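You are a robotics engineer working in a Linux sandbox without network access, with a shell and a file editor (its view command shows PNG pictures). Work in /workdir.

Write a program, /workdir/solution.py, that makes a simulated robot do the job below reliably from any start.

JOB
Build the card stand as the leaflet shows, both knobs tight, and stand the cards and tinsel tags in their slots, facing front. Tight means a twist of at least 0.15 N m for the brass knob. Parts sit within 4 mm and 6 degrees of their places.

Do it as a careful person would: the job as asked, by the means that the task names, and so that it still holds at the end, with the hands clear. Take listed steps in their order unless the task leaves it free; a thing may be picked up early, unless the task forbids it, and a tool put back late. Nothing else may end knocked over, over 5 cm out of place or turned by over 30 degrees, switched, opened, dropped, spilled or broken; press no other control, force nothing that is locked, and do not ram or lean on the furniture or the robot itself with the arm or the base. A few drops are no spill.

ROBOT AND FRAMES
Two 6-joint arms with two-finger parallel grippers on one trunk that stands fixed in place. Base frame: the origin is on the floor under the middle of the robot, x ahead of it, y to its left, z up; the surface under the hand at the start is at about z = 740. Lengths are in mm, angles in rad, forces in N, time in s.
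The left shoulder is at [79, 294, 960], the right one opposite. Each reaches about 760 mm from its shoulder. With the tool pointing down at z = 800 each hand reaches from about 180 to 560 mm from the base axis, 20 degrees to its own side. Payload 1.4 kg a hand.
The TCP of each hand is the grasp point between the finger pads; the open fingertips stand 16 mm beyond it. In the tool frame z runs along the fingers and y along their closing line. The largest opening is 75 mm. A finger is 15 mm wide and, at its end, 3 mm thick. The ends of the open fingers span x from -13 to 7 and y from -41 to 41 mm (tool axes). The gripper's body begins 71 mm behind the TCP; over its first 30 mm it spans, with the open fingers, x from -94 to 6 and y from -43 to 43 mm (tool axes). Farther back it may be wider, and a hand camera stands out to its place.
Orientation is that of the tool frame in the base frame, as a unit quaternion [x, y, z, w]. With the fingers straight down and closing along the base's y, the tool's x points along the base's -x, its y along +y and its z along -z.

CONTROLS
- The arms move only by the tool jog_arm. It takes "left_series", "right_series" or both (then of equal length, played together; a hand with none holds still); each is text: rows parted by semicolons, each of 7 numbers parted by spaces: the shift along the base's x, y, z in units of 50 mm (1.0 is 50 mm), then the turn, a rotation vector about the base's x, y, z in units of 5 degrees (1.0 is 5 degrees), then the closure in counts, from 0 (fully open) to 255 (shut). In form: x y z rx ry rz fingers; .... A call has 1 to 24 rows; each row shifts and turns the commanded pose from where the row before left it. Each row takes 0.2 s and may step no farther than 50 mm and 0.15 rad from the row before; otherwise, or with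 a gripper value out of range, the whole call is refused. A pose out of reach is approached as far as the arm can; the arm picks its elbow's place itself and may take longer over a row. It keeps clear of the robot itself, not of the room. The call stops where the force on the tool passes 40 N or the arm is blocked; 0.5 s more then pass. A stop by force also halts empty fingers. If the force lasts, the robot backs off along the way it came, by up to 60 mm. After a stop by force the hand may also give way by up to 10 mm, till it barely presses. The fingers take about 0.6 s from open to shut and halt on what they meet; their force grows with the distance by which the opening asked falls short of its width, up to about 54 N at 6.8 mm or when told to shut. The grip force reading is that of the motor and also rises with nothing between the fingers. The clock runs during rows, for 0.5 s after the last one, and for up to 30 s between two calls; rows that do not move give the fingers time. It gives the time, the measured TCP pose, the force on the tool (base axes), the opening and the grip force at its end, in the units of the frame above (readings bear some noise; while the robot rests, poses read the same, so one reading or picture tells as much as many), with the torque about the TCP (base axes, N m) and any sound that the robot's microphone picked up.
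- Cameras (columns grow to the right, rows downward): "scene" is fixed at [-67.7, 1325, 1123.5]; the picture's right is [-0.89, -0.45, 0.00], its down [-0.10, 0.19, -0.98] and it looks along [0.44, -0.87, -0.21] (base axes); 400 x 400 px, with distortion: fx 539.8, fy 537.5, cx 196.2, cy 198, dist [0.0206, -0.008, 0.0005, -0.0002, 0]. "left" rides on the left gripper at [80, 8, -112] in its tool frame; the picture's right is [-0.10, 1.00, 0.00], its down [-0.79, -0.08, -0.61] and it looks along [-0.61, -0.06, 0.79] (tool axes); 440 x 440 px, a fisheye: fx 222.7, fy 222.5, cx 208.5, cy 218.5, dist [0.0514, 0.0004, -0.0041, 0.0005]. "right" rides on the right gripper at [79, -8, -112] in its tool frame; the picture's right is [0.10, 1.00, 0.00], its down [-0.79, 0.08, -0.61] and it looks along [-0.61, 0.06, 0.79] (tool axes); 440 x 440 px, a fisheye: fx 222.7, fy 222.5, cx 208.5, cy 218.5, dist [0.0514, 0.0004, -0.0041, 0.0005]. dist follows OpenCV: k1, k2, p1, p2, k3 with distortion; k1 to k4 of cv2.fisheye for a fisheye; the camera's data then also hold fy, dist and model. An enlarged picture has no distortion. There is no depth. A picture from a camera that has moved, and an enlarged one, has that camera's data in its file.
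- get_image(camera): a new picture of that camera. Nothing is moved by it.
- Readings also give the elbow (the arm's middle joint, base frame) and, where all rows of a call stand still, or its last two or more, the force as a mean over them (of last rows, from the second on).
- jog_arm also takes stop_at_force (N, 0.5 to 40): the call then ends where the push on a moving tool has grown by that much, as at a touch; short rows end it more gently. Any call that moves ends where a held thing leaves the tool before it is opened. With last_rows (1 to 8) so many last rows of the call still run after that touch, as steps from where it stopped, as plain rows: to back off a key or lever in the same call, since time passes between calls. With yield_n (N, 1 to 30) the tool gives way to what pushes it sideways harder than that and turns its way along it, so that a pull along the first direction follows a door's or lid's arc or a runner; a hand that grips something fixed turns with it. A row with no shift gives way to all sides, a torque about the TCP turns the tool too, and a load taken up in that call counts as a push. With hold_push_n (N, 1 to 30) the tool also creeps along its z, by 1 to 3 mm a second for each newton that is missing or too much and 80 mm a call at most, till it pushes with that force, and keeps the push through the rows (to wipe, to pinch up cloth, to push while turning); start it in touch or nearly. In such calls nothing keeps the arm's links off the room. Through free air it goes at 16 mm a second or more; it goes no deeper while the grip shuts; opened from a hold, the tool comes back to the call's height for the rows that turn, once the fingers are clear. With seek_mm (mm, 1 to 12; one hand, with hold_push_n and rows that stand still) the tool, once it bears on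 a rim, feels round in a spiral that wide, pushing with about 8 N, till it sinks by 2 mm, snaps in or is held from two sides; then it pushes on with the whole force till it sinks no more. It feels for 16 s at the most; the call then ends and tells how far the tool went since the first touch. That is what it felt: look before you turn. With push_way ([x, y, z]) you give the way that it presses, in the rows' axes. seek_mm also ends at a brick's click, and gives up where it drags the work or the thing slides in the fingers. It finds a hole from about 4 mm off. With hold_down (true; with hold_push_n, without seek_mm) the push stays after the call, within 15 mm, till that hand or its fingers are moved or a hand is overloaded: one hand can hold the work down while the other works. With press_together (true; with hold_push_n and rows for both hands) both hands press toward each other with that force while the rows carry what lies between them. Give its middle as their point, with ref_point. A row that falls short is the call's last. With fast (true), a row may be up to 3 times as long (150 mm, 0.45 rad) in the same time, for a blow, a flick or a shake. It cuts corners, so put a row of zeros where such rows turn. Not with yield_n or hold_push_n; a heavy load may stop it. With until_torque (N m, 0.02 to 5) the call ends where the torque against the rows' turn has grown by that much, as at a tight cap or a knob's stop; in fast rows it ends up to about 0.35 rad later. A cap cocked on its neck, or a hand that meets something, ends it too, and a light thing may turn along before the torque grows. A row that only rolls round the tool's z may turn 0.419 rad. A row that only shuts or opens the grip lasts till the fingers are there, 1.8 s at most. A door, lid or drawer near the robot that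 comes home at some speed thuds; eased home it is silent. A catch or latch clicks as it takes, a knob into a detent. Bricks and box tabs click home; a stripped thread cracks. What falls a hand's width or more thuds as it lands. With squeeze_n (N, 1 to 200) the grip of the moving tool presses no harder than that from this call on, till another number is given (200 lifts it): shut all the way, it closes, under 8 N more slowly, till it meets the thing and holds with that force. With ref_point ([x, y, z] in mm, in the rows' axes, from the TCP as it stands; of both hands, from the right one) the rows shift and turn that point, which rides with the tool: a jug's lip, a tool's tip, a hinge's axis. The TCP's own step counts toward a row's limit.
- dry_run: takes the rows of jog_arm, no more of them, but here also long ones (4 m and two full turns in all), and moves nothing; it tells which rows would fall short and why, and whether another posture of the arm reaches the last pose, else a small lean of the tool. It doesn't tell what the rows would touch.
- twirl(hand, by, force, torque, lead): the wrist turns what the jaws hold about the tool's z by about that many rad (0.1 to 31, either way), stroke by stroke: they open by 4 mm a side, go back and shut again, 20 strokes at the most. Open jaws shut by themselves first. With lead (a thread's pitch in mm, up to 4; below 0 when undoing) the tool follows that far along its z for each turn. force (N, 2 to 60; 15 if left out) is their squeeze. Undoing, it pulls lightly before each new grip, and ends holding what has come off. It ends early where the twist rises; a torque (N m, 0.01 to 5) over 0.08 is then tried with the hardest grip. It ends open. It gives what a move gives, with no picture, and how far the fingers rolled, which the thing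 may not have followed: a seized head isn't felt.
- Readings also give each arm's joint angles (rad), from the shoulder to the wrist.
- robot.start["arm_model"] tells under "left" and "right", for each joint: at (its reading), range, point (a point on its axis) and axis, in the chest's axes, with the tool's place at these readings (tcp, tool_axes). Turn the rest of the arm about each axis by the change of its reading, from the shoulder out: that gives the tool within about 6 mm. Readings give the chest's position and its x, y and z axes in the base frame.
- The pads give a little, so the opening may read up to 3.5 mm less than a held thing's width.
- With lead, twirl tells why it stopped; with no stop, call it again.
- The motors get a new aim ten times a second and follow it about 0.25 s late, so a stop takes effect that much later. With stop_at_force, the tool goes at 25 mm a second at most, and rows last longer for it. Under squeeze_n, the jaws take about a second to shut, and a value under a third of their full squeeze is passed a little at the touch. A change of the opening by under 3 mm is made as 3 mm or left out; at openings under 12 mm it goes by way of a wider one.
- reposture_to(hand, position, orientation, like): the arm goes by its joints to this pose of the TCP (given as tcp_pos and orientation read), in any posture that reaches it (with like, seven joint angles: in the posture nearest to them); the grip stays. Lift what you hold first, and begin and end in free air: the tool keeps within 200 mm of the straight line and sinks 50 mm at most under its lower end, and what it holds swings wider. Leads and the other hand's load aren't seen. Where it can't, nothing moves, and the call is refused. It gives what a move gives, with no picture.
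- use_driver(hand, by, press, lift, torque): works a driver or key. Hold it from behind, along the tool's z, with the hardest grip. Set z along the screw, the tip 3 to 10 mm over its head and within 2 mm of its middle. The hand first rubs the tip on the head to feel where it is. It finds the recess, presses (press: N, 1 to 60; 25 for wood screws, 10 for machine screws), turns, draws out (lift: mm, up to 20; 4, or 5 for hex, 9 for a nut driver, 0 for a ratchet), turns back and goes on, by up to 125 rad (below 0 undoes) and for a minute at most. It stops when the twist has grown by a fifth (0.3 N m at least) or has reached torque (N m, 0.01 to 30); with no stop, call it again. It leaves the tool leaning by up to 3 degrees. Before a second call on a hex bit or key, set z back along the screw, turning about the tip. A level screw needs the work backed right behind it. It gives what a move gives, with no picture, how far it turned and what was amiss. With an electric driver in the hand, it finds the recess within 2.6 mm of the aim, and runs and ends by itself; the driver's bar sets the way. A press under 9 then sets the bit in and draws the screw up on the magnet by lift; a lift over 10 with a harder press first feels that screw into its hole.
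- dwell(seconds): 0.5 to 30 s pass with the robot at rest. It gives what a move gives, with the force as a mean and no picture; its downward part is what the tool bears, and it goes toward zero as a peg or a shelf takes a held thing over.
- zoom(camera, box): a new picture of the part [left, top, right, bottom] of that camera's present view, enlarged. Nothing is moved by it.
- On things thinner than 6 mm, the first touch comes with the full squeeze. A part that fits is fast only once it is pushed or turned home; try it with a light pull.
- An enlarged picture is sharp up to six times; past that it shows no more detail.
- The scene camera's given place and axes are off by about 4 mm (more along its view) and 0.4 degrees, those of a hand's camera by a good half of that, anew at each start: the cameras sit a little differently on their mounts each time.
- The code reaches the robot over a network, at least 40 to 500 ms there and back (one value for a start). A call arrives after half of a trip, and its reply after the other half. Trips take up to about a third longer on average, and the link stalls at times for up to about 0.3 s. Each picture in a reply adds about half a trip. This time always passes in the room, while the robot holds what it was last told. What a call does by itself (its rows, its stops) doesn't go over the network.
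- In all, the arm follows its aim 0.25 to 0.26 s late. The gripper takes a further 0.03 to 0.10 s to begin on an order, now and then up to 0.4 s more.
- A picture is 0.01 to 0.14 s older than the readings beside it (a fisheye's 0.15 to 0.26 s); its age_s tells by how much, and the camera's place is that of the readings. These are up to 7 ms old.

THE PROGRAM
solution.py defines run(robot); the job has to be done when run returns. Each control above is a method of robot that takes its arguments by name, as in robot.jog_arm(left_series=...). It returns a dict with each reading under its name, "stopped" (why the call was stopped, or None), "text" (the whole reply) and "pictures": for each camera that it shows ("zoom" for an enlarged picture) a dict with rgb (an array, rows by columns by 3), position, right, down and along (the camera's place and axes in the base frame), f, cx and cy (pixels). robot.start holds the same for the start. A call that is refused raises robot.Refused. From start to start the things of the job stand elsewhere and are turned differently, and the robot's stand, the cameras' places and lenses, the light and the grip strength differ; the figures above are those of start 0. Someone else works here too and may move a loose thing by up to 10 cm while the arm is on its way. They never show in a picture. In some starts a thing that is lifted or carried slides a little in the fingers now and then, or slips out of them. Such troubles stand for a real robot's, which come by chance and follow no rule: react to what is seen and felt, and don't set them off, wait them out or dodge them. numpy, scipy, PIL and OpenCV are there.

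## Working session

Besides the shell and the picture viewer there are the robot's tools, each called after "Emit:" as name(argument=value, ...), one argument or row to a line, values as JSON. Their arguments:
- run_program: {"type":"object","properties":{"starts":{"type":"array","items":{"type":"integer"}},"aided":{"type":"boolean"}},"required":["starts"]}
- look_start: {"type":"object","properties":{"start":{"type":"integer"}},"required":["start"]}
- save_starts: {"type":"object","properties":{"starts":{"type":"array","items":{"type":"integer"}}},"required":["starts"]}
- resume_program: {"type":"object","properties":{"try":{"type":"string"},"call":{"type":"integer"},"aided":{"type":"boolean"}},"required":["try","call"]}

Start 0 reads:
time_s: 0.0
left_tcp_pos: [343.3, 197.6, 964.7]
left_orientation: [0.001, 1.0, 0.003, 0.005]
left_contact_force: [-0.8, 0.0, 0.4]
left_wrist_torque: [0.0, -0.02, 0.03]
left_width: 75.0
left_grip_force: 0.0
left_joint angles: [0.307, 0.264, 0.0, 1.585, 1.285, 1.578, 0.305]
left_elbow: [144.9, 273.0, 1215.1]
right_tcp_pos: [266.6, -455.6, 1004.5]
right_orientation: [0.001, 1.0, -0.007, 0.001]
right_contact_force: [0.2, 0.8, -1.3]
right_wrist_torque: [-0.03, 0.0, 0.01]
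right_width: 75.0
right_grip_force: 0.1
right_joint angles: [-0.55, 0.084, 0.0, 1.642, 1.408, 1.581, -0.546]
right_elbow: [96.0, -322.0, 1223.0]
chest position: [-0.2, 0.1, 960.1]
chest axes: [[1.0, 0.0, 0.0], [0.0, 1.0, 0.0], [0.0, 0.0, 1.0]]
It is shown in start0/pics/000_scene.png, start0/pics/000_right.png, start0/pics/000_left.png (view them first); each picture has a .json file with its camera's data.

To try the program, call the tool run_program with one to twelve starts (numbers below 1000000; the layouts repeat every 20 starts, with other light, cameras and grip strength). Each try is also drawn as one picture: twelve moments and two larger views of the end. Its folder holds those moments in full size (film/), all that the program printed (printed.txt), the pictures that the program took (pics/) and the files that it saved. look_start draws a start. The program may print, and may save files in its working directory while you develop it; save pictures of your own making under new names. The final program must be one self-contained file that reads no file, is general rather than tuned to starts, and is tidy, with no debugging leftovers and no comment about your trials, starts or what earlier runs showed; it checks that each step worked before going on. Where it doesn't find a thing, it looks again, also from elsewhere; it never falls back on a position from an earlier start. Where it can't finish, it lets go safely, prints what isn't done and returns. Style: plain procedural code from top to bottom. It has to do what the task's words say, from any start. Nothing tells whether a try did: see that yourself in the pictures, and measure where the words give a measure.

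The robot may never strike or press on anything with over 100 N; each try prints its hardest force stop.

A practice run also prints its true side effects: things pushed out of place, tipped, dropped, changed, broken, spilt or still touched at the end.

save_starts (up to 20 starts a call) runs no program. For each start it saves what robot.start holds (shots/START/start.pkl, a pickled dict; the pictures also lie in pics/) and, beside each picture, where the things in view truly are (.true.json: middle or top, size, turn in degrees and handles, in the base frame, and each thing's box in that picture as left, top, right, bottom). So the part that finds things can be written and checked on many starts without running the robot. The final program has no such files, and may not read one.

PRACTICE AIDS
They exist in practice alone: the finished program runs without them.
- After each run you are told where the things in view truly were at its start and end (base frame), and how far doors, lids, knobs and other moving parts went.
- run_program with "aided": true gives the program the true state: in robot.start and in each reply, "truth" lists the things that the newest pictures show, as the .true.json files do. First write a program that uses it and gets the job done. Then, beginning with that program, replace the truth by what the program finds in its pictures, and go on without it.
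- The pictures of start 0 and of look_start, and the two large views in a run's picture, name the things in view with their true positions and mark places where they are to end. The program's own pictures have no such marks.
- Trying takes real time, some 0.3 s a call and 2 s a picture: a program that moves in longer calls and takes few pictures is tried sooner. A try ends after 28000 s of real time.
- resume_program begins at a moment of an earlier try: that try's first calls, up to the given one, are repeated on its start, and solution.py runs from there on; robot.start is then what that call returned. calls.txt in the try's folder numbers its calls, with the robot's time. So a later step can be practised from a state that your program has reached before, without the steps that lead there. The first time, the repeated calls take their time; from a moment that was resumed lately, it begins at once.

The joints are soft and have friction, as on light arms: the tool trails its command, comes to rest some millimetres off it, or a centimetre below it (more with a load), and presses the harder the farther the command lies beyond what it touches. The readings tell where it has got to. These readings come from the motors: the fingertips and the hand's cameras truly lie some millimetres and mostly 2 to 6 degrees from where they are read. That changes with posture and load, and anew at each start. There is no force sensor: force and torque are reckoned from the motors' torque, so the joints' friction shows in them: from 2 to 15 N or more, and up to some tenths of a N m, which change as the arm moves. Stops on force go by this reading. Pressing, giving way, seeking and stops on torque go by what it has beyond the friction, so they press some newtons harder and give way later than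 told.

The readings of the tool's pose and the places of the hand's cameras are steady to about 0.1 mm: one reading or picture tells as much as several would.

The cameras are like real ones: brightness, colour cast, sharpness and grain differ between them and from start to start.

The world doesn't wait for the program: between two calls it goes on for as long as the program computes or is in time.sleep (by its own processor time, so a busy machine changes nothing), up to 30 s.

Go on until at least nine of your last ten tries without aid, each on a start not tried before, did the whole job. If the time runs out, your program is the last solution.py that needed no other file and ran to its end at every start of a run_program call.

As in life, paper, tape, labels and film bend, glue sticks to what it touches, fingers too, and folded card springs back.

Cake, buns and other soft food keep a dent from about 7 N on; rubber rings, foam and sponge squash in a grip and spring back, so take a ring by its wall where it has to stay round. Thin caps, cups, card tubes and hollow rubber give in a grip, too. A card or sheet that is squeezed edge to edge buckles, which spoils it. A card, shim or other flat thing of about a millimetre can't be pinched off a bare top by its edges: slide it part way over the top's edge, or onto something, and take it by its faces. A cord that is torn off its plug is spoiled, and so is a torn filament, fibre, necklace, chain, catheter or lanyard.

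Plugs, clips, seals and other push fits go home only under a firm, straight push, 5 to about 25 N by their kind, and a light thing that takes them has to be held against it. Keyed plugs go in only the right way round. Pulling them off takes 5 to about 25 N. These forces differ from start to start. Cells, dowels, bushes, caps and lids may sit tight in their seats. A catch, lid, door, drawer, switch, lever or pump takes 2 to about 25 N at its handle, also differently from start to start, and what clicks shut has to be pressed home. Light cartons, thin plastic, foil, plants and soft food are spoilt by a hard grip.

```bash
cd /workdir; ls -laR . | head -50; cat start0/pics/*.json; nproc; free -g; python3 -c "import cv2, scipy, numpy; print(cv2.__version__, scipy.__version__, numpy.__version__)"
```

```text
.:
total 16
drwxr-xr-x  4 agent agent 4096 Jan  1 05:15 .
drwxr-xr-x 22 root  root  4096 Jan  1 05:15 ..
drwxr-xr-x  2 agent agent 4096 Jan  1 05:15 pics
drwxr-xr-x  3 agent agent 4096 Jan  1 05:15 start0

./pics:
total 8
drwxr-xr-x 2 agent agent 4096 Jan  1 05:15 .
drwxr-xr-x 4 agent agent 4096 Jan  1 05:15 ..

./start0:
total 12
drwxr-xr-x 3 agent agent 4096 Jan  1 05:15 .
drwxr-xr-x 4 agent agent 4096 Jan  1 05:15 ..
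drwxr-xr-x 2 agent agent 4096 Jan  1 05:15 pics

./start0/pics:
total 764
drwxr-xr-x 2 agent agent   4096 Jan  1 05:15 .
drwxr-xr-x 3 agent agent   4096 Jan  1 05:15 ..
-rw-r--r-- 1 agent agent    268 Jan  1  1970 000_left.json
-rw-r--r-- 1 agent agent 273309 Jan  1  1970 000_left.png
-rw-r--r-- 1 agent agent    274 Jan  1  1970 000_right.json
-rw-r--r-- 1 agent agent 251342 Jan  1  1970 000_right.png
-rw-r--r-- 1 agent agent    274 Jan  1  1970 000_scene.json
-rw-r--r-- 1 agent agent 230883 Jan  1  1970 000_scene.png
{"position": [262.1, 205.9, 1075.7], "right": [0.1, 0.9949, 0.006], "down": [0.7798, -0.0821, 0.6206], "along": [0.618, -0.0574, -0.7841], "f": 222.7, "cx": 208.5, "cy": 218.5, "fy": 222.5, "dist": [0.0514, 0.0004, -0.0041, 0.0005], "model": "fisheye", "age_s": 0.251}{"position": [186.9, -460.8, 1115.6], "right": [-0.0946, 0.9954, -0.0138], "down": [0.7861, 0.0831, 0.6125], "along": [0.6109, 0.0471, -0.7904], "f": 222.7, "cx": 208.5, "cy": 218.5, "fy": 222.5, "dist": [0.0514, 0.0004, -0.0041, 0.0005], "model": "fisheye", "age_s": 0.188}{"position": [-67.7, 1325.0, 1123.5], "right": [-0.8933, -0.4495, 0.0], "down": [-0.0951, 0.189, -0.9774], "along": [0.4394, -0.873, -0.2116], "f": 539.8, "cx": 196.2, "cy": 198.0, "fy": 537.5, "dist": [0.0206, -0.008, 0.0005, -0.0002, 0], "model": "radial", "age_s": 0.041}2
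               total        used        free      shared  buff/cache   available
Mem:               3           0           3           0           0           3
Swap:              0           0           0
4.12.0 1.16.1 2.3.5
```

View /workdir/start0/pics/000_scene.png

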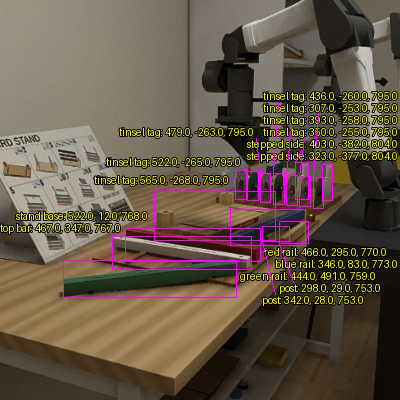

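View /workdir/start0/pics/000_right.png

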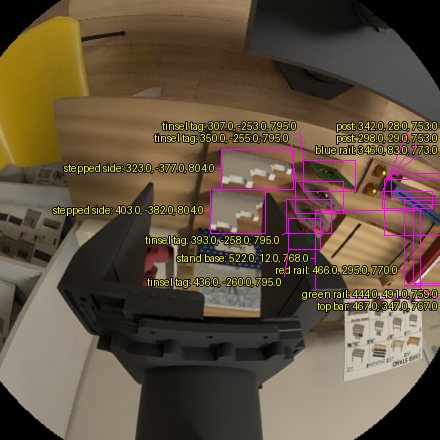

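View /workdir/start0/pics/000_left.png

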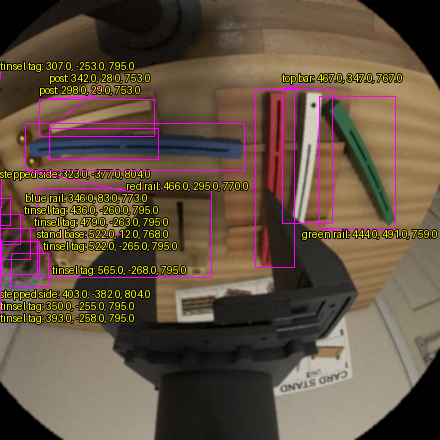

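Emit:
save_starts(
  starts=[0,1,2,3,4,5,6,7,8,9,10,11,12,13,14,15,16,17,18,19],
)

```text
shots/0: start.pkl, pics/000_scene.true.json, pics/000_right.true.json, pics/000_left.true.json
shots/1: start.pkl, pics/000_scene.true.json, pics/000_right.true.json, pics/000_left.true.json
shots/2: start.pkl, pics/000_scene.true.json, pics/000_right.true.json, pics/000_left.true.json
shots/3: start.pkl, pics/000_scene.true.json, pics/000_right.true.json, pics/000_left.true.json
shots/4: start.pkl, pics/000_scene.true.json, pics/000_right.true.json, pics/000_left.true.json
shots/5: start.pkl, pics/000_scene.true.json, pics/000_right.true.json, pics/000_left.true.json
shots/6: start.pkl, pics/000_scene.true.json, pics/000_right.true.json, pics/000_left.true.json
shots/7: start.pkl, pics/000_scene.true.json, pics/000_right.true.json, pics/000_left.true.json
shots/8: start.pkl, pics/000_scene.true.json, pics/000_right.true.json, pics/000_left.true.json
shots/9: start.pkl, pics/000_scene.true.json, pics/000_right.true.json, pics/000_left.true.json
shots/10: start.pkl, pics/000_scene.true.json, pics/000_right.true.json, pics/000_left.true.json
shots/11: start.pkl, pics/000_scene.true.json, pics/000_right.true.json, pics/000_left.true.json
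shots/12: start.pkl, pics/000_scene.true.json, pics/000_right.true.json, pics/000_left.true.json
shots/13: start.pkl, pics/000_scene.true.json, pics/000_right.true.json, pics/000_left.true.json
shots/14: start.pkl, pics/000_scene.true.json, pics/000_right.true.json, pics/000_left.true.json
shots/15: start.pkl, pics/000_scene.true.json, pics/000_right.true.json, pics/000_left.true.json
shots/16: start.pkl, pics/000_scene.true.json, pics/000_right.true.json, pics/000_left.true.json
shots/17: start.pkl, pics/000_scene.true.json, pics/000_right.true.json, pics/000_left.true.json
shots/18: start.pkl, pics/000_scene.true.json, pics/000_right.true.json, pics/000_left.true.json
shots/19: start.pkl, pics/000_scene.true.json, pics/000_right.true.json, pics/000_left.true.json
```

Emit:
look_start(
  start=1,
)

```text
time_s: 0.0
left_tcp_pos: [310.7, 120.7, 964.8]
left_orientation: [0.002, 1.0, -0.005, 0.001]
left_contact_force: [0.3, 0.3, -0.3]
left_wrist_torque: [-0.02, 0.01, -0.02]
left_width: 75.1
left_grip_force: 0.0
left_joint angles: [0.543, 0.272, 0.0, 1.574, 1.288, 1.562, 0.539]
left_elbow: [137.9, 253.0, 1214.1]
right_tcp_pos: [251.3, -477.2, 1017.9]
right_orientation: [0.002, 1.0, -0.005, 0.003]
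right_contact_force: [0.4, 0.0, 0.2]
right_wrist_torque: [0.0, 0.02, -0.03]
right_width: 75.1
right_grip_force: 0.0
right_joint angles: [-0.644, 0.087, 0.0, 1.583, 1.463, 1.574, -0.641]
right_elbow: [94.1, -325.8, 1222.9]
chest position: [-0.1, -0.0, 959.8]
chest axes: [[1.0, 0.0, 0.0], [0.0, 1.0, 0.0], [0.0, 0.0, 1.0]]
pictures: runs/002_start1/pics/000_scene.png, runs/002_start1/pics/000_right.png, runs/002_start1/pics/000_left.png
```

```bash
cd /workdir; cat shots/0/pics/000_scene.true.json; echo; cat shots/0/pics/000_left.true.json; echo;  cat shots/0/pics/000_right.true.json; python3 -c "
import pickle
d=pickle.load(open('shots/0/start.pkl','rb'))
for k,v in d.items():
    if k=='pictures':
        print({a:{x:(y.shape if x=='rgb' else y) for x,y in b.items()} for a,b in v.items()})
    else: print(k,repr(v))
"; ls -R shots/0 runs
```

```text
{"time_s": 0.0, "things": [{"name": "stand base", "centre": [522.0, 12.0, 768.0], "size": [340.0, 170.0, 56.0], "yaw": -99.0, "tilt": 0, "foot_top_z": [740.0, 796.0], "box": [154, 191, 275, 240]}, {"name": "stepped side", "centre": [323.0, -377.0, 804.0], "size": [120.0, 9.0, 116.0], "yaw": -93.0, "tilt": 0, "foot_top_z": [746.0, 862.0], "box": [322, 164, 332, 200]}, {"name": "stepped side", "centre": [403.0, -382.0, 804.0], "size": [120.0, 9.0, 116.0], "yaw": -93.0, "tilt": 0, "foot_top_z": [746.0, 862.0], "box": [295, 162, 308, 199]}, {"name": "red rail", "centre": [466.0, 295.0, 770.0], "size": [330.0, 22.0, 26.0], "yaw": -1.0, "tilt": 0, "foot_top_z": [757.0, 783.0], "box": [125, 228, 260, 261]}, {"name": "green rail", "centre": [444.0, 491.0, 759.0], "size": [330.0, 22.0, 26.0], "yaw": 40.0, "tilt": 3, "foot_top_z": [740.0, 778.0], "box": [63, 260, 236, 297]}, {"name": "blue rail", "centre": [346.0, 83.0, 773.0], "size":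 [330.0, 22.0, 26.0], "yaw": -101.0, "tilt": 0, "foot_top_z": [760.0, 786.0], "box": [230, 209, 305, 245]}, {"name": "post", "centre": [298.0, 29.0, 753.0], "size": [14.0, 14.0, 198.0], "yaw": 170.0, "tilt": 90, "foot_top_z": [746.0, 760.0], "box": [279, 221, 308, 243]}, {"name": "post", "centre": [342.0, 28.0, 753.0], "size": [14.0, 14.0, 198.0], "yaw": -176.0, "tilt": 90, "foot_top_z": [746.0, 760.0], "box": [262, 226, 289, 241]}, {"name": "top bar", "centre": [467.0, 347.0, 767.0], "size": [330.0, 22.0, 20.0], "yaw": -1.0, "tilt": 0, "foot_top_z": [757.0, 777.0], "box": [112, 236, 251, 269]}, {"name": "tinsel tag", "centre": [350.0, -255.0, 795.0], "size": [71.0, 10.0, 99.0], "yaw": -93.0, "tilt": 2, "foot_top_z": [746.0, 845.0], "box": [299, 176, 310, 206]}, {"name": "tinsel tag", "centre": [393.0, -258.0, 795.0], "size": [71.0, 10.0, 99.0], "yaw": -93.0, "tilt": 2, "foot_top_z": [746.0, 845.0], "box": [286, 175, 297, 205]}, {"name": "tinsel tag", "centre": [479.0, -263.0, 795.0], "size": [71.0, 10.0, 99.0], "yaw": -93.0, "tilt": 2, "foot_top_z": [746.0, 845.0], "box": [260, 173, 270, 202]}, {"name": "tinsel tag", "centre": [565.0, -268.0, 795.0], "size": [71.0, 10.0, 99.0], "yaw": -93.0, "tilt": 2, "foot_top_z": [746.0, 845.0], "box": [235, 170, 246, 199]}, {"name": "tinsel tag", "centre": [307.0, -253.0, 795.0], "size": [71.0, 10.0, 99.0], "yaw": -93.0, "tilt": 2, "foot_top_z": [746.0, 845.0], "box": [313, 177, 323, 208]}, {"name": "tinsel tag", "centre": [436.0, -260.0, 795.0], "size": [71.0, 10.0, 99.0], "yaw": -93.0, "tilt": 2, "foot_top_z": [746.0, 845.0], "box": [273, 173, 284, 204]}, {"name": "tinsel tag", "centre": [522.0, -265.0, 795.0], "size": [71.0, 10.0, 99.0], "yaw": -93.0, "tilt": 2, "foot_top_z": [746.0, 845.0], "box": [247, 171, 258, 200]}]}
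{"time_s": 0.0, "things": [{"name": "stand base", "centre": [522.0, 12.0, 768.0], "size": [340.0, 170.0, 56.0], "yaw": -99.0, "tilt": 0, "foot_top_z": [740.0, 796.0], "box": [37, 188, 211, 277]}, {"name": "stepped side", "centre": [323.0, -377.0, 804.0], "size": [120.0, 9.0, 116.0], "yaw": -93.0, "tilt": 0, "foot_top_z": [746.0, 862.0], "box": [-59, 176, -27, 198]}, {"name": "stepped side", "centre": [403.0, -382.0, 804.0], "size": [120.0, 9.0, 116.0], "yaw": -93.0, "tilt": 0, "foot_top_z": [746.0, 862.0], "box": [-59, 204, -12, 243]}, {"name": "red rail", "centre": [466.0, 295.0, 770.0], "size": [330.0, 22.0, 26.0], "yaw": -1.0, "tilt": 0, "foot_top_z": [757.0, 783.0], "box": [255, 89, 294, 267]}, {"name": "green rail", "centre": [444.0, 491.0, 759.0], "size": [330.0, 22.0, 26.0], "yaw": 40.0, "tilt": 3, "foot_top_z": [740.0, 778.0], "box": [319, 96, 395, 228]}, {"name": "blue rail", "centre": [346.0, 83.0, 773.0], "size": [330.0, 22.0, 26.0], "yaw": -101.0, "tilt": 0, "foot_top_z": [760.0, 786.0], "box": [25, 123, 244, 170]}, {"name": "post", "centre": [298.0, 29.0, 753.0], "size": [14.0, 14.0, 198.0], "yaw": 170.0, "tilt": 90, "foot_top_z": [746.0, 760.0], "box": [39, 99, 154, 136]}, {"name": "post", "centre": [342.0, 28.0, 753.0], "size": [14.0, 14.0, 198.0], "yaw": -176.0, "tilt": 90, "foot_top_z": [746.0, 760.0], "box": [49, 128, 158, 159]}, {"name": "top bar", "centre": [467.0, 347.0, 767.0], "size": [330.0, 22.0, 20.0], "yaw": -1.0, "tilt": 0, "foot_top_z": [757.0, 777.0], "box": [282, 88, 332, 223]}, {"name": "tinsel tag", "centre": [350.0, -255.0, 795.0], "size": [71.0, 10.0, 99.0], "yaw": -93.0, "tilt": 2, "foot_top_z": [746.0, 845.0], "box": [-41, 180, 1, 207]}, {"name": "tinsel tag", "centre": [393.0, -258.0, 795.0], "size": [71.0, 10.0, 99.0], "yaw": -93.0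, "tilt": 2, "foot_top_z": [746.0, 845.0], "box": [-30, 198, 10, 225]}, {"name": "tinsel tag", "centre": [479.0, -263.0, 795.0], "size": [71.0, 10.0, 99.0], "yaw": -93.0, "tilt": 2, "foot_top_z": [746.0, 845.0], "box": [-9, 228, 30, 259]}, {"name": "tinsel tag", "centre": [565.0, -268.0, 795.0], "size": [71.0, 10.0, 99.0], "yaw": -93.0, "tilt": 2, "foot_top_z": [746.0, 845.0], "box": [11, 253, 48, 286]}, {"name": "tinsel tag", "centre": [307.0, -253.0, 795.0], "size": [71.0, 10.0, 99.0], "yaw": -93.0, "tilt": 2, "foot_top_z": [746.0, 845.0], "box": [-52, 162, -7, 188]}, {"name": "tinsel tag", "centre": [436.0, -260.0, 795.0], "size": [71.0, 10.0, 99.0], "yaw": -93.0, "tilt": 2, "foot_top_z": [746.0, 845.0], "box": [-19, 214, 20, 244]}, {"name": "tinsel tag", "centre": [522.0, -265.0, 795.0], "size": [71.0, 10.0, 99.0], "yaw": -93.0, "tilt": 2, "foot_top_z": [746.0, 845.0], "box": [1, 241, 39, 274]}]}
{"time_s": 0.0, "things": [{"name": "stand base", "centre": [522.0, 12.0, 768.0], "size": [340.0, 170.0, 56.0], "yaw": -99.0, "tilt": 0, "foot_top_z": [740.0, 796.0], "box": [315, 210, 420, 298]}, {"name": "stepped side", "centre": [323.0, -377.0, 804.0], "size": [120.0, 9.0, 116.0], "yaw": -93.0, "tilt": 0, "foot_top_z": [746.0, 862.0], "box": [221, 149, 293, 189]}, {"name": "stepped side", "centre": [403.0, -382.0, 804.0], "size": [120.0, 9.0, 116.0], "yaw": -93.0, "tilt": 0, "foot_top_z": [746.0, 862.0], "box": [210, 189, 265, 233]}, {"name": "red rail", "centre": [466.0, 295.0, 770.0], "size": [330.0, 22.0, 26.0], "yaw": -1.0, "tilt": 0, "foot_top_z": [757.0, 783.0], "box": [404, 200, 471, 285]}, {"name": "green rail", "centre": [444.0, 491.0, 759.0], "size": [330.0, 22.0, 26.0], "yaw": 40.0, "tilt": 3, "foot_top_z": [740.0, 778.0], "box": [449, 212, 476, 271]}, {"name":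 "blue rail", "centre": [346.0, 83.0, 773.0], "size": [330.0, 22.0, 26.0], "yaw": -101.0, "tilt": 0, "foot_top_z": [760.0, 786.0], "box": [384, 179, 451, 235]}, {"name": "post", "centre": [298.0, 29.0, 753.0], "size": [14.0, 14.0, 198.0], "yaw": 170.0, "tilt": 90, "foot_top_z": [746.0, 760.0], "box": [391, 173, 441, 197]}, {"name": "post", "centre": [342.0, 28.0, 753.0], "size": [14.0, 14.0, 198.0], "yaw": -176.0, "tilt": 90, "foot_top_z": [746.0, 760.0], "box": [382, 191, 432, 208]}, {"name": "top bar", "centre": [467.0, 347.0, 767.0], "size": [330.0, 22.0, 20.0], "yaw": -1.0, "tilt": 0, "foot_top_z": [757.0, 777.0], "box": [413, 204, 476, 283]}, {"name": "tinsel tag", "centre": [350.0, -255.0, 795.0], "size": [71.0, 10.0, 99.0], "yaw": -93.0, "tilt": 2, "foot_top_z": [746.0, 845.0], "box": [295, 181, 343, 213]}, {"name": "tinsel tag", "centre": [393.0, -258.0, 795.0], "size": [71.0, 10.0, 99.0], "yaw": -93.0, "tilt": 2, "foot_top_z": [746.0, 845.0], "box": [286, 199, 331, 233]}, {"name": "tinsel tag", "centre": [479.0, -263.0, 795.0], "size": [71.0, 10.0, 99.0], "yaw": -93.0, "tilt": 2, "foot_top_z": [746.0, 845.0]}, {"name": "tinsel tag", "centre": [565.0, -268.0, 795.0], "size": [71.0, 10.0, 99.0], "yaw": -93.0, "tilt": 2, "foot_top_z": [746.0, 845.0]}, {"name": "tinsel tag", "centre": [307.0, -253.0, 795.0], "size": [71.0, 10.0, 99.0], "yaw": -93.0, "tilt": 2, "foot_top_z": [746.0, 845.0], "box": [303, 160, 355, 191]}, {"name": "tinsel tag", "centre": [436.0, -260.0, 795.0], "size": [71.0, 10.0, 99.0], "yaw": -93.0, "tilt": 2, "foot_top_z": [746.0, 845.0], "box": [288, 218, 320, 249]}, {"name": "tinsel tag", "centre": [522.0, -265.0, 795.0], "size": [71.0, 10.0, 99.0], "yaw": -93.0, "tilt": 2, "foot_top_z": [746.0, 845.0]}]}stopped None
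text 'time_s: 0.0\nleft_tcp_pos: [343.3, 197.6, 964.7]\nleft_orientation: [0.001, 1.0, 0.003, 0.005]\nleft_contact_force: [-0.8, 0.0, 0.4]\nleft_wrist_torque: [0.0, -0.02, 0.03]\nleft_width: 75.0\nleft_grip_force: 0.0\nleft_joint angles: [0.307, 0.264, 0.0, 1.585, 1.285, 1.578, 0.305]\nleft_elbow: [144.9, 273.0, 1215.1]\nright_tcp_pos: [266.6, -455.6, 1004.5]\nright_orientation: [0.001, 1.0, -0.007, 0.001]\nright_contact_force: [0.2, 0.8, -1.3]\nright_wrist_torque: [-0.03, 0.0, 0.01]\nright_width: 75.0\nright_grip_force: 0.1\nright_joint angles: [-0.55, 0.084, 0.0, 1.642, 1.408, 1.581, -0.546]\nright_elbow: [96.0, -322.0, 1223.0]\nchest position: [-0.2, 0.1, 960.1]\nchest axes: [[1.0, 0.0, 0.0], [0.0, 1.0, 0.0], [0.0, 0.0, 1.0]]'
time_s 0.0
left_tcp_pos [343.3, 197.6, 964.7]
left_orientation [0.001, 1.0, 0.003, 0.005]
left_contact_force [-0.8, 0.0, 0.4]
left_wrist_torque [0.0, -0.02, 0.03]
left_width 75.0
left_grip_force 0.0
left_joint angles [0.307, 0.264, 0.0, 1.585, 1.285, 1.578, 0.305]
left_elbow [144.9, 273.0, 1215.1]
right_tcp_pos [266.6, -455.6, 1004.5]
right_orientation [0.001, 1.0, -0.007, 0.001]
right_contact_force [0.2, 0.8, -1.3]
right_wrist_torque [-0.03, 0.0, 0.01]
right_width 75.0
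right_grip_force 0.1
right_joint angles [-0.55, 0.084, 0.0, 1.642, 1.408, 1.581, -0.546]
right_elbow [96.0, -322.0, 1223.0]
chest position [-0.2, 0.1, 960.1]
chest axes [[1.0, 0.0, 0.0], [0.0, 1.0, 0.0], [0.0, 0.0, 1.0]]
{'scene': {'position': array([ -67.7, 1325. , 1123.5]), 'right': array([-0.8933, -0.4495,  0.    ]), 'down': array([-0.0951,  0.189 , -0.9774]), 'along': array([ 0.4394, -0.873 , -0.2116]), 'f': 539.8, 'cx': 196.2, 'cy': 198.0, 'fy': 537.5, 'dist': array([ 0.0206, -0.008 ,  0.0005, -0.0002,  0.    ]), 'model': 'radial', 'age_s': 0.041, 'rgb': (400, 400, 3)}, 'right': {'position': array([ 186.9, -460.8, 1115.6]), 'right': array([-0.0946,  0.9954, -0.0138]), 'down': array([0.7861, 0.0831, 0.6125]), 'along': array([ 0.6109,  0.0471, -0.7904]), 'f': 222.7, 'cx': 208.5, 'cy': 218.5, 'fy': 222.5, 'dist': array([ 0.0514,  0.0004, -0.0041,  0.0005]), 'model': 'fisheye', 'age_s': 0.188, 'rgb': (440, 440, 3)}, 'left': {'position': array([ 262.1,  205.9, 1075.7]), 'right': array([0.1   , 0.9949, 0.006 ]), 'down': array([ 0.7798, -0.0821,  0.6206]), 'along': array([ 0.618 , -0.0574, -0.7841]), 'f': 222.7, 'cx': 208.5, 'cy': 218.5, 'fy': 222.5, 'dist': array([ 0.0514,  0.0004, -0.0041,  0.0005]), 'model': 'fisheye', 'age_s': 0.251, 'rgb': (440, 440, 3)}}
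arm_model {'left': {'at': [0.307, 0.26389, 0.0, 1.58476, 1.28456, 1.5783, 0.30491], 'range': [[-2.58309, 3.01942], [-1.53589, 2.05949], [0.0, 0.0], [0.03491, 3.05433], [-1.53589, 1.53589], [0.03491, 3.10669], [-2.05949, 2.05949]], 'point': [[60.0, 300.0, -40.9], [79.1, 293.9, 0.0], [79.1, 293.9, 0.0], [144.7, 273.1, 254.9], [385.0, 197.0, 245.4], [423.2, 184.9, 171.7], [385.9, 197.0, 136.1]], 'axis': [[0.0, 0.0, -1.0], [0.3021, 0.9533, 0.0], [0.0, 0.0, 0.0], [0.3021, 0.9533, 0.0], [0.3021, 0.9533, 0.0], [0.9532, -0.3021, 0.0085], [-0.0103, -0.0046, 0.9999]], 'slides': [False, False, False, False, False, False, False], 'tcp': [343.3, 197.7, 4.7], 'tool_axes': [[-0.9999, 0.002, -0.0103], [0.002, 1.0, 0.0046], [0.0103, 0.0046, -0.9999]]}, 'right': {'at': [-0.54926, 0.08325, 0.0, 1.64183, 1.40831, 1.58214, -0.54664], 'range': [[-2.58309, 3.01942], [-1.53589, 2.05949], [0.0, 0.0], [0.03491, 3.05433], [-1.53589, 1.53589], [0.03491, 3.10669], [-2.05949, 2.05949]], 'point': [[60.0, -300.0, -40.9], [77.1, -310.4, 0.0], [77.1, -310.4, 0.0], [95.8, -321.9, 263.1], [310.2, -453.1, 284.7], [344.3, -474.0, 211.0], [310.7, -453.9, 175.4]], 'axis': [[0.0, 0.0, 1.0], [0.522, 0.8529, 0.0], [0.0, 0.0, 0.0], [0.522, 0.8529, 0.0], [0.522, 0.8529, 0.0], [-0.8529, 0.522, -0.0081], [0.001, -0.0138, -0.9999]], 'slides': [False, False, False, False, False, False, False], 'tcp': [266.8, -455.6, 44.4], 'tool_axes': [[-1.0, 0.0026, -0.0011], [0.0026, 0.9999, -0.0138], [0.001, -0.0138, -0.9999]]}}
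runs:
002_start1

runs/002_start1:
pics

runs/002_start1/pics:
000_left.json
000_left.png
000_right.json
000_right.png
000_scene.json
000_scene.png

shots/0:
pics
start.pkl

shots/0/pics:
000_left.json
000_left.png
000_left.true.json
000_right.json
000_right.png
000_right.true.json
000_scene.json
000_scene.png
000_scene.true.json
```

View /workdir/runs/002_start1/pics/000_scene.png

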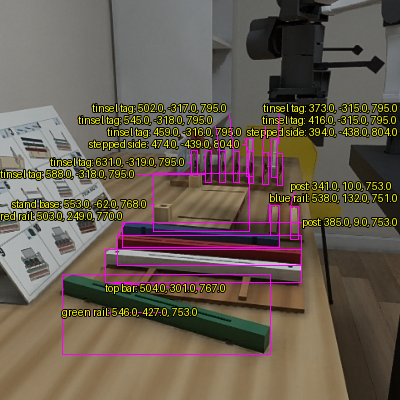

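```bash
cd /workdir; cat > tt.py <<'E'
import json,glob
for s in range(20):
    seen={}
    for c in ['scene','left','right']:
        for t in json.load(open(f'shots/{s}/pics/000_{c}.true.json'))['things']:
            seen[(t['name'],tuple(t['centre']))]=t
    print('---',s)
    for k in sorted(seen):
        t=seen[k]
        print('  ',t['name'],t['centre'],t['size'],t['yaw'],t['tilt'],{a:b for a,b in t.items() if a not in('name','centre','size','yaw','tilt','box','foot_top_z')} or '')
E
python3 tt.py | head -75
python3 -c "
from PIL import Image
import pickle
W=Image.new('RGB',(1600,1600))
for s in range(16):
    d=pickle.load(open(f'shots/{s}/start.pkl','rb'))
    W.paste(Image.fromarray(d['pictures']['scene']['rgb']),((s%4)*400,(s//4)*400))
W.save('pics/scenes.png')
"
```

```text
--- 0
   blue rail [346.0, 83.0, 773.0] [330.0, 22.0, 26.0] -101.0 0 
   green rail [444.0, 491.0, 759.0] [330.0, 22.0, 26.0] 40.0 3 
   post [298.0, 29.0, 753.0] [14.0, 14.0, 198.0] 170.0 90 
   post [342.0, 28.0, 753.0] [14.0, 14.0, 198.0] -176.0 90 
   red rail [466.0, 295.0, 770.0] [330.0, 22.0, 26.0] -1.0 0 
   stand base [522.0, 12.0, 768.0] [340.0, 170.0, 56.0] -99.0 0 
   stepped side [323.0, -377.0, 804.0] [120.0, 9.0, 116.0] -93.0 0 
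   stepped side [403.0, -382.0, 804.0] [120.0, 9.0, 116.0] -93.0 0 
   tinsel tag [307.0, -253.0, 795.0] [71.0, 10.0, 99.0] -93.0 2 
   tinsel tag [350.0, -255.0, 795.0] [71.0, 10.0, 99.0] -93.0 2 
   tinsel tag [393.0, -258.0, 795.0] [71.0, 10.0, 99.0] -93.0 2 
   tinsel tag [436.0, -260.0, 795.0] [71.0, 10.0, 99.0] -93.0 2 
   tinsel tag [479.0, -263.0, 795.0] [71.0, 10.0, 99.0] -93.0 2 
   tinsel tag [522.0, -265.0, 795.0] [71.0, 10.0, 99.0] -93.0 2 
   tinsel tag [565.0, -268.0, 795.0] [71.0, 10.0, 99.0] -93.0 2 
   top bar [467.0, 347.0, 767.0] [330.0, 22.0, 20.0] -1.0 0 
--- 1
   blue rail [538.0, 132.0, 751.0] [330.0, 22.0, 26.0] -4.0 90 
   green rail [546.0, 427.0, 753.0] [330.0, 22.0, 26.0] -16.0 0 
   post [341.0, 10.0, 753.0] [14.0, 14.0, 198.0] 89.0 90 
   post [385.0, 9.0, 753.0] [14.0, 14.0, 198.0] 89.0 90 
   red rail [503.0, 249.0, 770.0] [330.0, 22.0, 26.0] -1.0 0 
   stand base [553.0, -62.0, 768.0] [340.0, 170.0, 56.0] -93.0 0 
   stepped side [394.0, -438.0, 804.0] [120.0, 9.0, 116.0] -91.0 0 
   stepped side [474.0, -439.0, 804.0] [120.0, 9.0, 116.0] -91.0 0 
   tinsel tag [373.0, -315.0, 795.0] [71.0, 10.0, 99.0] -91.0 2 
   tinsel tag [416.0, -315.0, 795.0] [71.0, 10.0, 99.0] -91.0 2 
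   tinsel tag [459.0, -316.0, 795.0] [71.0, 10.0, 99.0] -91.0 2 
   tinsel tag [502.0, -317.0, 795.0] [71.0, 10.0, 99.0] -91.0 2 
   tinsel tag [545.0, -318.0, 795.0] [71.0, 10.0, 99.0] -91.0 2 
   tinsel tag [588.0, -318.0, 795.0] [71.0, 10.0, 99.0] -91.0 2 
   tinsel tag [631.0, -319.0, 795.0] [71.0, 10.0, 99.0] -91.0 2 
   top bar [504.0, 301.0, 767.0] [330.0, 22.0, 20.0] -1.0 0 
--- 2
   blue rail [530.0, 202.0, 770.0] [330.0, 22.0, 26.0] 11.0 0 
   green rail [492.0, 442.0, 759.0] [330.0, 22.0, 26.0] 159.0 3 
   post [357.0, 4.0, 753.0] [14.0, 14.0, 198.0] 95.0 90 
   post [401.0, 8.0, 753.0] [14.0, 14.0, 198.0] 95.0 90 
   red rail [520.0, 253.0, 770.0] [330.0, 22.0, 26.0] 11.0 0 
   stand base [552.0, -75.0, 768.0] [340.0, 170.0, 56.0] -93.0 0 
   stepped side [393.0, -438.0, 804.0] [120.0, 9.0, 116.0] -90.0 0 
   stepped side [473.0, -438.0, 804.0] [120.0, 9.0, 116.0] -90.0 0 
   tinsel tag [370.0, -315.0, 795.0] [71.0, 10.0, 99.0] -90.0 2 
   tinsel tag [414.0, -315.0, 795.0] [71.0, 10.0, 99.0] -90.0 2 
   tinsel tag [456.0, -315.0, 795.0] [71.0, 10.0, 99.0] -90.0 2 
   tinsel tag [500.0, -315.0, 795.0] [71.0, 10.0, 99.0] -90.0 2 
   tinsel tag [542.0, -315.0, 795.0] [71.0, 10.0, 99.0] -90.0 2 
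   tinsel tag [585.0, -315.0, 795.0] [71.0, 10.0, 99.0] -90.0 2 
   tinsel tag [628.0, -315.0, 795.0] [71.0, 10.0, 99.0] -90.0 2 
   top bar [510.0, 304.0, 767.0] [330.0, 22.0, 20.0] 11.0 0 
--- 3
   blue rail [570.0, 359.0, 770.0] [330.0, 22.0, 26.0] 1.0 0 
   green rail [529.0, 502.0, 770.0] [330.0, 22.0, 26.0] 2.0 0 
   post [341.0, 134.0, 753.0] [14.0, 14.0, 198.0] 88.0 90 
   post [385.0, 132.0, 753.0] [14.0, 14.0, 198.0] 88.0 90 
   red rail [533.0, 398.0, 770.0] [330.0, 22.0, 26.0] 2.0 0 
   stand base [578.0, 101.0, 768.0] [340.0, 170.0, 56.0] -81.0 0 
   stepped side [393.0, -288.0, 804.0] [120.0, 9.0, 116.0] -90.0 0 
   stepped side [473.0, -288.0, 804.0] [120.0, 9.0, 116.0] -90.0 0 
   tinsel tag [370.0, -165.0, 795.0] [71.0, 10.0, 99.0] -90.0 2 
   tinsel tag [413.0, -165.0, 795.0] [71.0, 10.0, 99.0] -90.0 2 
   tinsel tag [456.0, -165.0, 795.0] [71.0, 10.0, 99.0] -90.0 2 
   tinsel tag [499.0, -165.0, 795.0] [71.0, 10.0, 99.0] -90.0 2 
   tinsel tag [542.0, -165.0, 795.0] [71.0, 10.0, 99.0] -90.0 2 
   tinsel tag [585.0, -165.0, 795.0] [71.0, 10.0, 99.0] -90.0 2 
   tinsel tag [628.0, -165.0, 795.0] [71.0, 10.0, 99.0] -90.0 2 
   top bar [531.0, 450.0, 767.0] [330.0, 22.0, 20.0] 2.0 0 
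--- 4
   blue rail [453.0, 298.0, 770.0] [330.0, 22.0, 26.0] -3.0 0 
   green rail [462.0, 454.0, 770.0] [330.0, 22.0, 26.0] -3.0 0 
   post [353.0, 119.0, 753.0] [14.0, 14.0, 198.0] 87.0 90 
   post [397.0, 117.0, 753.0] [14.0, 14.0, 198.0] 87.0 90 
   red rail [456.0, 350.0, 770.0] [330.0, 22.0, 26.0] -3.0 0 
   stand base [547.0, 47.0, 768.0] [340.0, 170.0, 56.0] -88.0 0 
```

View /workdir/pics/scenes.png

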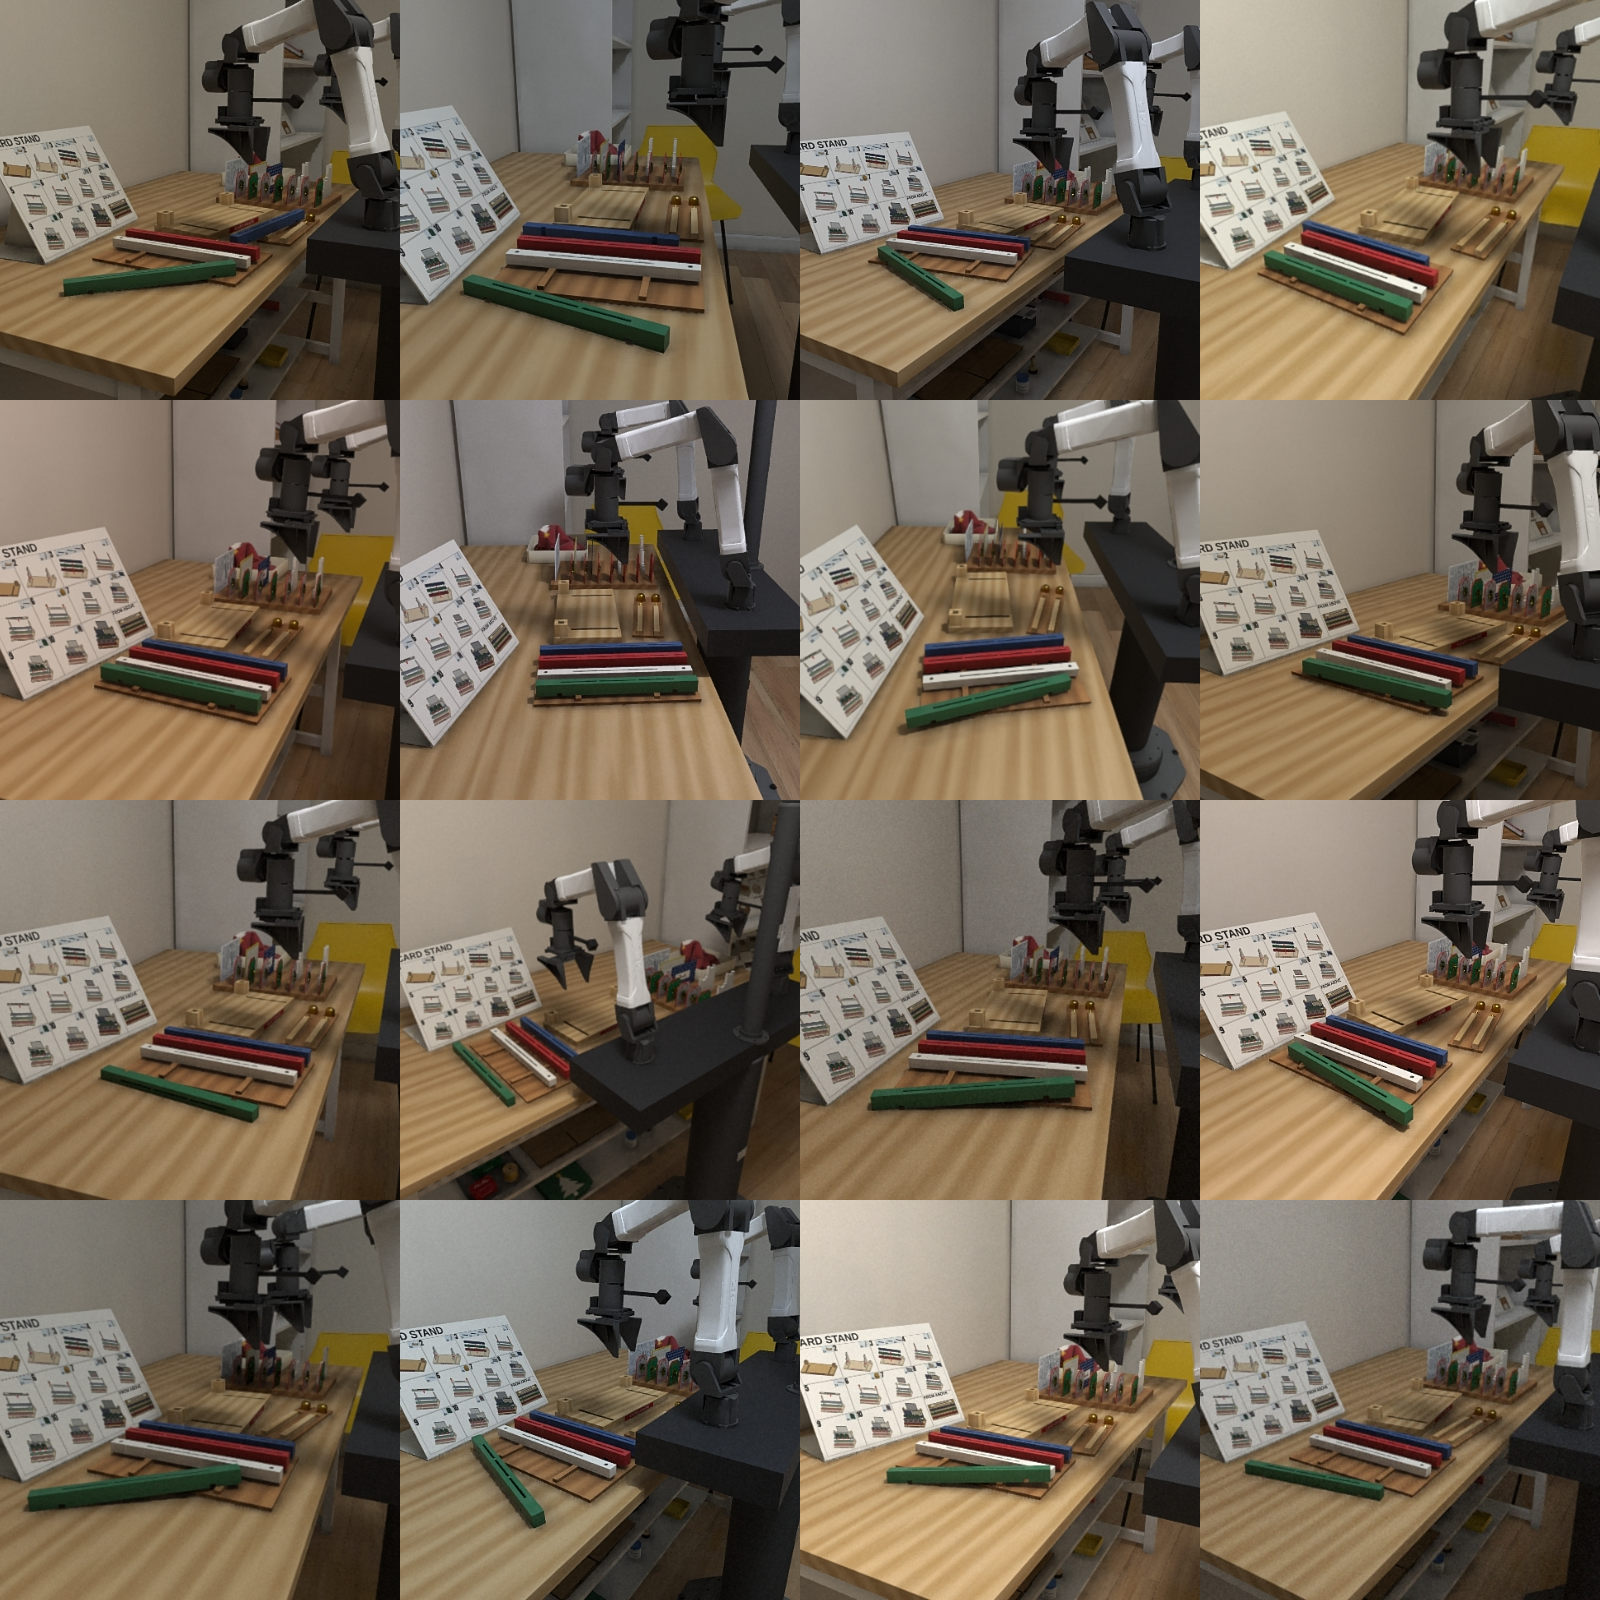

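```bash
cd /workdir; cat > tt.py <<'E'
import json,glob
for s in range(20):
    seen={}
    for c in ['scene','left','right']:
        for t in json.load(open(f'shots/{s}/pics/000_{c}.true.json'))['things']:
            seen[(t['name'],tuple(t['centre']))]=t
    out=f'{s:2d} '
    done=set()
    for k in sorted(seen):
        t=seen[k]
        if t['name'] in done: continue
        done.add(t['name'])
        c=t['centre']
        out+=f"{t['name'][:5]} {c[0]:.0f},{c[1]:.0f}"+(f",{c[2]:.0f}" if 'rail' in t['name'] else '')+f" {t['yaw']:.0f}"+(f"/{t['tilt']}" if 'rail' in t['name'] or 'top' in t['name'] else '')+" | "
    print(out)
E
python3 tt.py
cat > solution.py <<'E'
import numpy as np
from PIL import Image
def run(robot):
    for i,(x,y) in enumerate([(0,120),(0,190),(60,120),(60,190)]):
        r=robot.zoom(camera='scene',box=[x,y,x+80,y+80])
        print({k:(v.shape if k=='rgb' else v) for k,v in r['pictures']['zoom'].items()})
    print(r['text'])
    r=robot.jog_arm(left_series='0.5 0 0.5 0 -1.5 0 0;'*3+'0.5 0 0 0 -1.5 0 0;'*3+'0 0 0 0 0 0 0')
    print(r['text']); print(r.keys(), r['pictures'].keys())
    r=robot.get_image(camera='left')
    print(r['text'])
E
```

```text
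 0 blue  346,83,773 -101/0 | green 444,491,759 40/3 | post 298,29 170 | red r 466,295,770 -1/0 | stand 522,12 -99 | stepp 323,-377 -93 | tinse 307,-253 -93 | top b 467,347 -1/0 | 
 1 blue  538,132,751 -4/90 | green 546,427,753 -16/0 | post 341,10 89 | red r 503,249,770 -1/0 | stand 553,-62 -93 | stepp 394,-438 -91 | tinse 373,-315 -91 | top b 504,301 -1/0 | 
 2 blue  530,202,770 11/0 | green 492,442,759 159/3 | post 357,4 95 | red r 520,253,770 11/0 | stand 552,-75 -93 | stepp 393,-438 -90 | tinse 370,-315 -90 | top b 510,304 11/0 | 
 3 blue  570,359,770 1/0 | green 529,502,770 2/0 | post 341,134 88 | red r 533,398,770 2/0 | stand 578,101 -81 | stepp 393,-288 -90 | tinse 370,-165 -90 | top b 531,450 2/0 | 
 4 blue  453,298,770 -3/0 | green 462,454,770 -3/0 | post 353,119 87 | red r 456,350,770 -3/0 | stand 547,47 -88 | stepp 347,-341 -89 | tinse 321,-219 -89 | top b 459,402 -3/0 | 
 5 blue  366,353,770 2/0 | green 360,509,770 2/0 | post 233,131 84 | red r 364,405,770 2/0 | stand 424,97 -89 | stepp 232,-286 -91 | tinse 211,-163 -91 | top b 362,457 2/0 | 
 6 blue  491,294,770 10/0 | green 489,468,770 -160/0 | post 330,113 78 | red r 482,346,770 10/0 | stand 545,36 -86 | stepp 325,-337 -92 | tinse 307,-213 -92 | top b 472,397 10/0 | 
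 7 blue  460,246,770 -1/0 | green 428,415,770 2/0 | post 305,30 91 | red r 461,298,770 -1/0 | stand 507,15 -98 | stepp 356,-386 -91 | tinse 335,-263 -91 | top b 462,350 -1/0 | 
 8 blue  455,297,770 -5/0 | green 505,513,751 169/90 | post 304,104 85 | red r 460,348,770 -5/0 | stand 506,44 -97 | stepp 354,-331 -92 | tinse 334,-207 -92 | top b 464,400 -5/0 | 
 9 blue  378,347,770 0/0 | green 393,564,753 1/0 | post 209,163 88 | red r 378,399,770 0/0 | stand 436,119 -86 | stepp 243,-280 -90 | tinse 220,-157 -90 | top b 378,451 0/0 | 
10 blue  476,253,770 10/0 | green 464,449,764 20/4 | post 314,48 98 | red r 467,304,770 10/0 | stand 532,-2 -81 | stepp 322,-385 -92 | tinse 304,-261 -92 | top b 458,356 10/0 | 
11 blue  478,347,770 0/0 | green 444,518,770 173/0 | post 308,139 99 | red r 478,399,770 0/0 | stand 539,119 -100 | stepp 349,-282 -92 | tinse 330,-158 -92 | top b 478,451 0/0 | 
12 blue  428,247,770 0/0 | green 463,474,763 -147/3 | post 287,50 78 | red r 428,299,770 0/0 | stand 484,24 -87 | stepp 304,-377 -92 | tinse 285,-253 -92 | top b 428,351 0/0 | 
13 blue  369,336,770 -1/0 | green 387,560,759 -20/5 | post 231,151 86 | red r 370,388,770 -1/0 | stand 428,97 -92 | stepp 250,-283 -93 | tinse 234,-159 -93 | top b 370,440 -1/0 | 
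14 blue  541,200,770 2/0 | green 519,386,765 21/4 | post 375,15 95 | red r 539,252,770 2/0 | stand 596,-41 -93 | stepp 393,-436 -89 | tinse 369,-313 -89 | top b 537,304 2/0 | 
15 blue  478,397,770 0/0 | green 523,642,753 10/0 | post 343,216 85 | red r 478,449,770 0/0 | stand 546,135 -84 | stepp 350,-232 -92 | tinse 332,-108 -92 | top b 478,501 0/0 | 
16 blue  418,298,770 -1/0 | green 393,490,764 -12/4 | post 250,80 90 | red r 419,350,770 -1/0 | stand 478,71 -86 | stepp 298,-334 -91 | tinse 277,-211 -91 | top b 419,402 -1/0 | 
17 blue  478,197,770 0/0 | green 478,353,770 0/0 | post 305,-4 92 | red r 478,249,770 0/0 | stand 519,-41 -103 | stepp 343,-437 -90 | tinse 320,-314 -90 | top b 478,301 0/0 | 
18 blue  377,348,770 3/0 | green 369,503,770 3/0 | post 222,133 90 | red r 375,400,770 3/0 | stand 437,104 -88 | stepp 238,-275 -94 | tinse 224,-150 -94 | top b 372,451 3/0 | 
19 blue  370,237,770 -9/0 | green 404,471,764 -156/6 | post 199,35 87 | red r 378,289,770 -9/0 | stand 407,-16 -95 | stepp 261,-392 -88 | tinse 233,-270 -88 | top b 386,340 -9/0 | 
```

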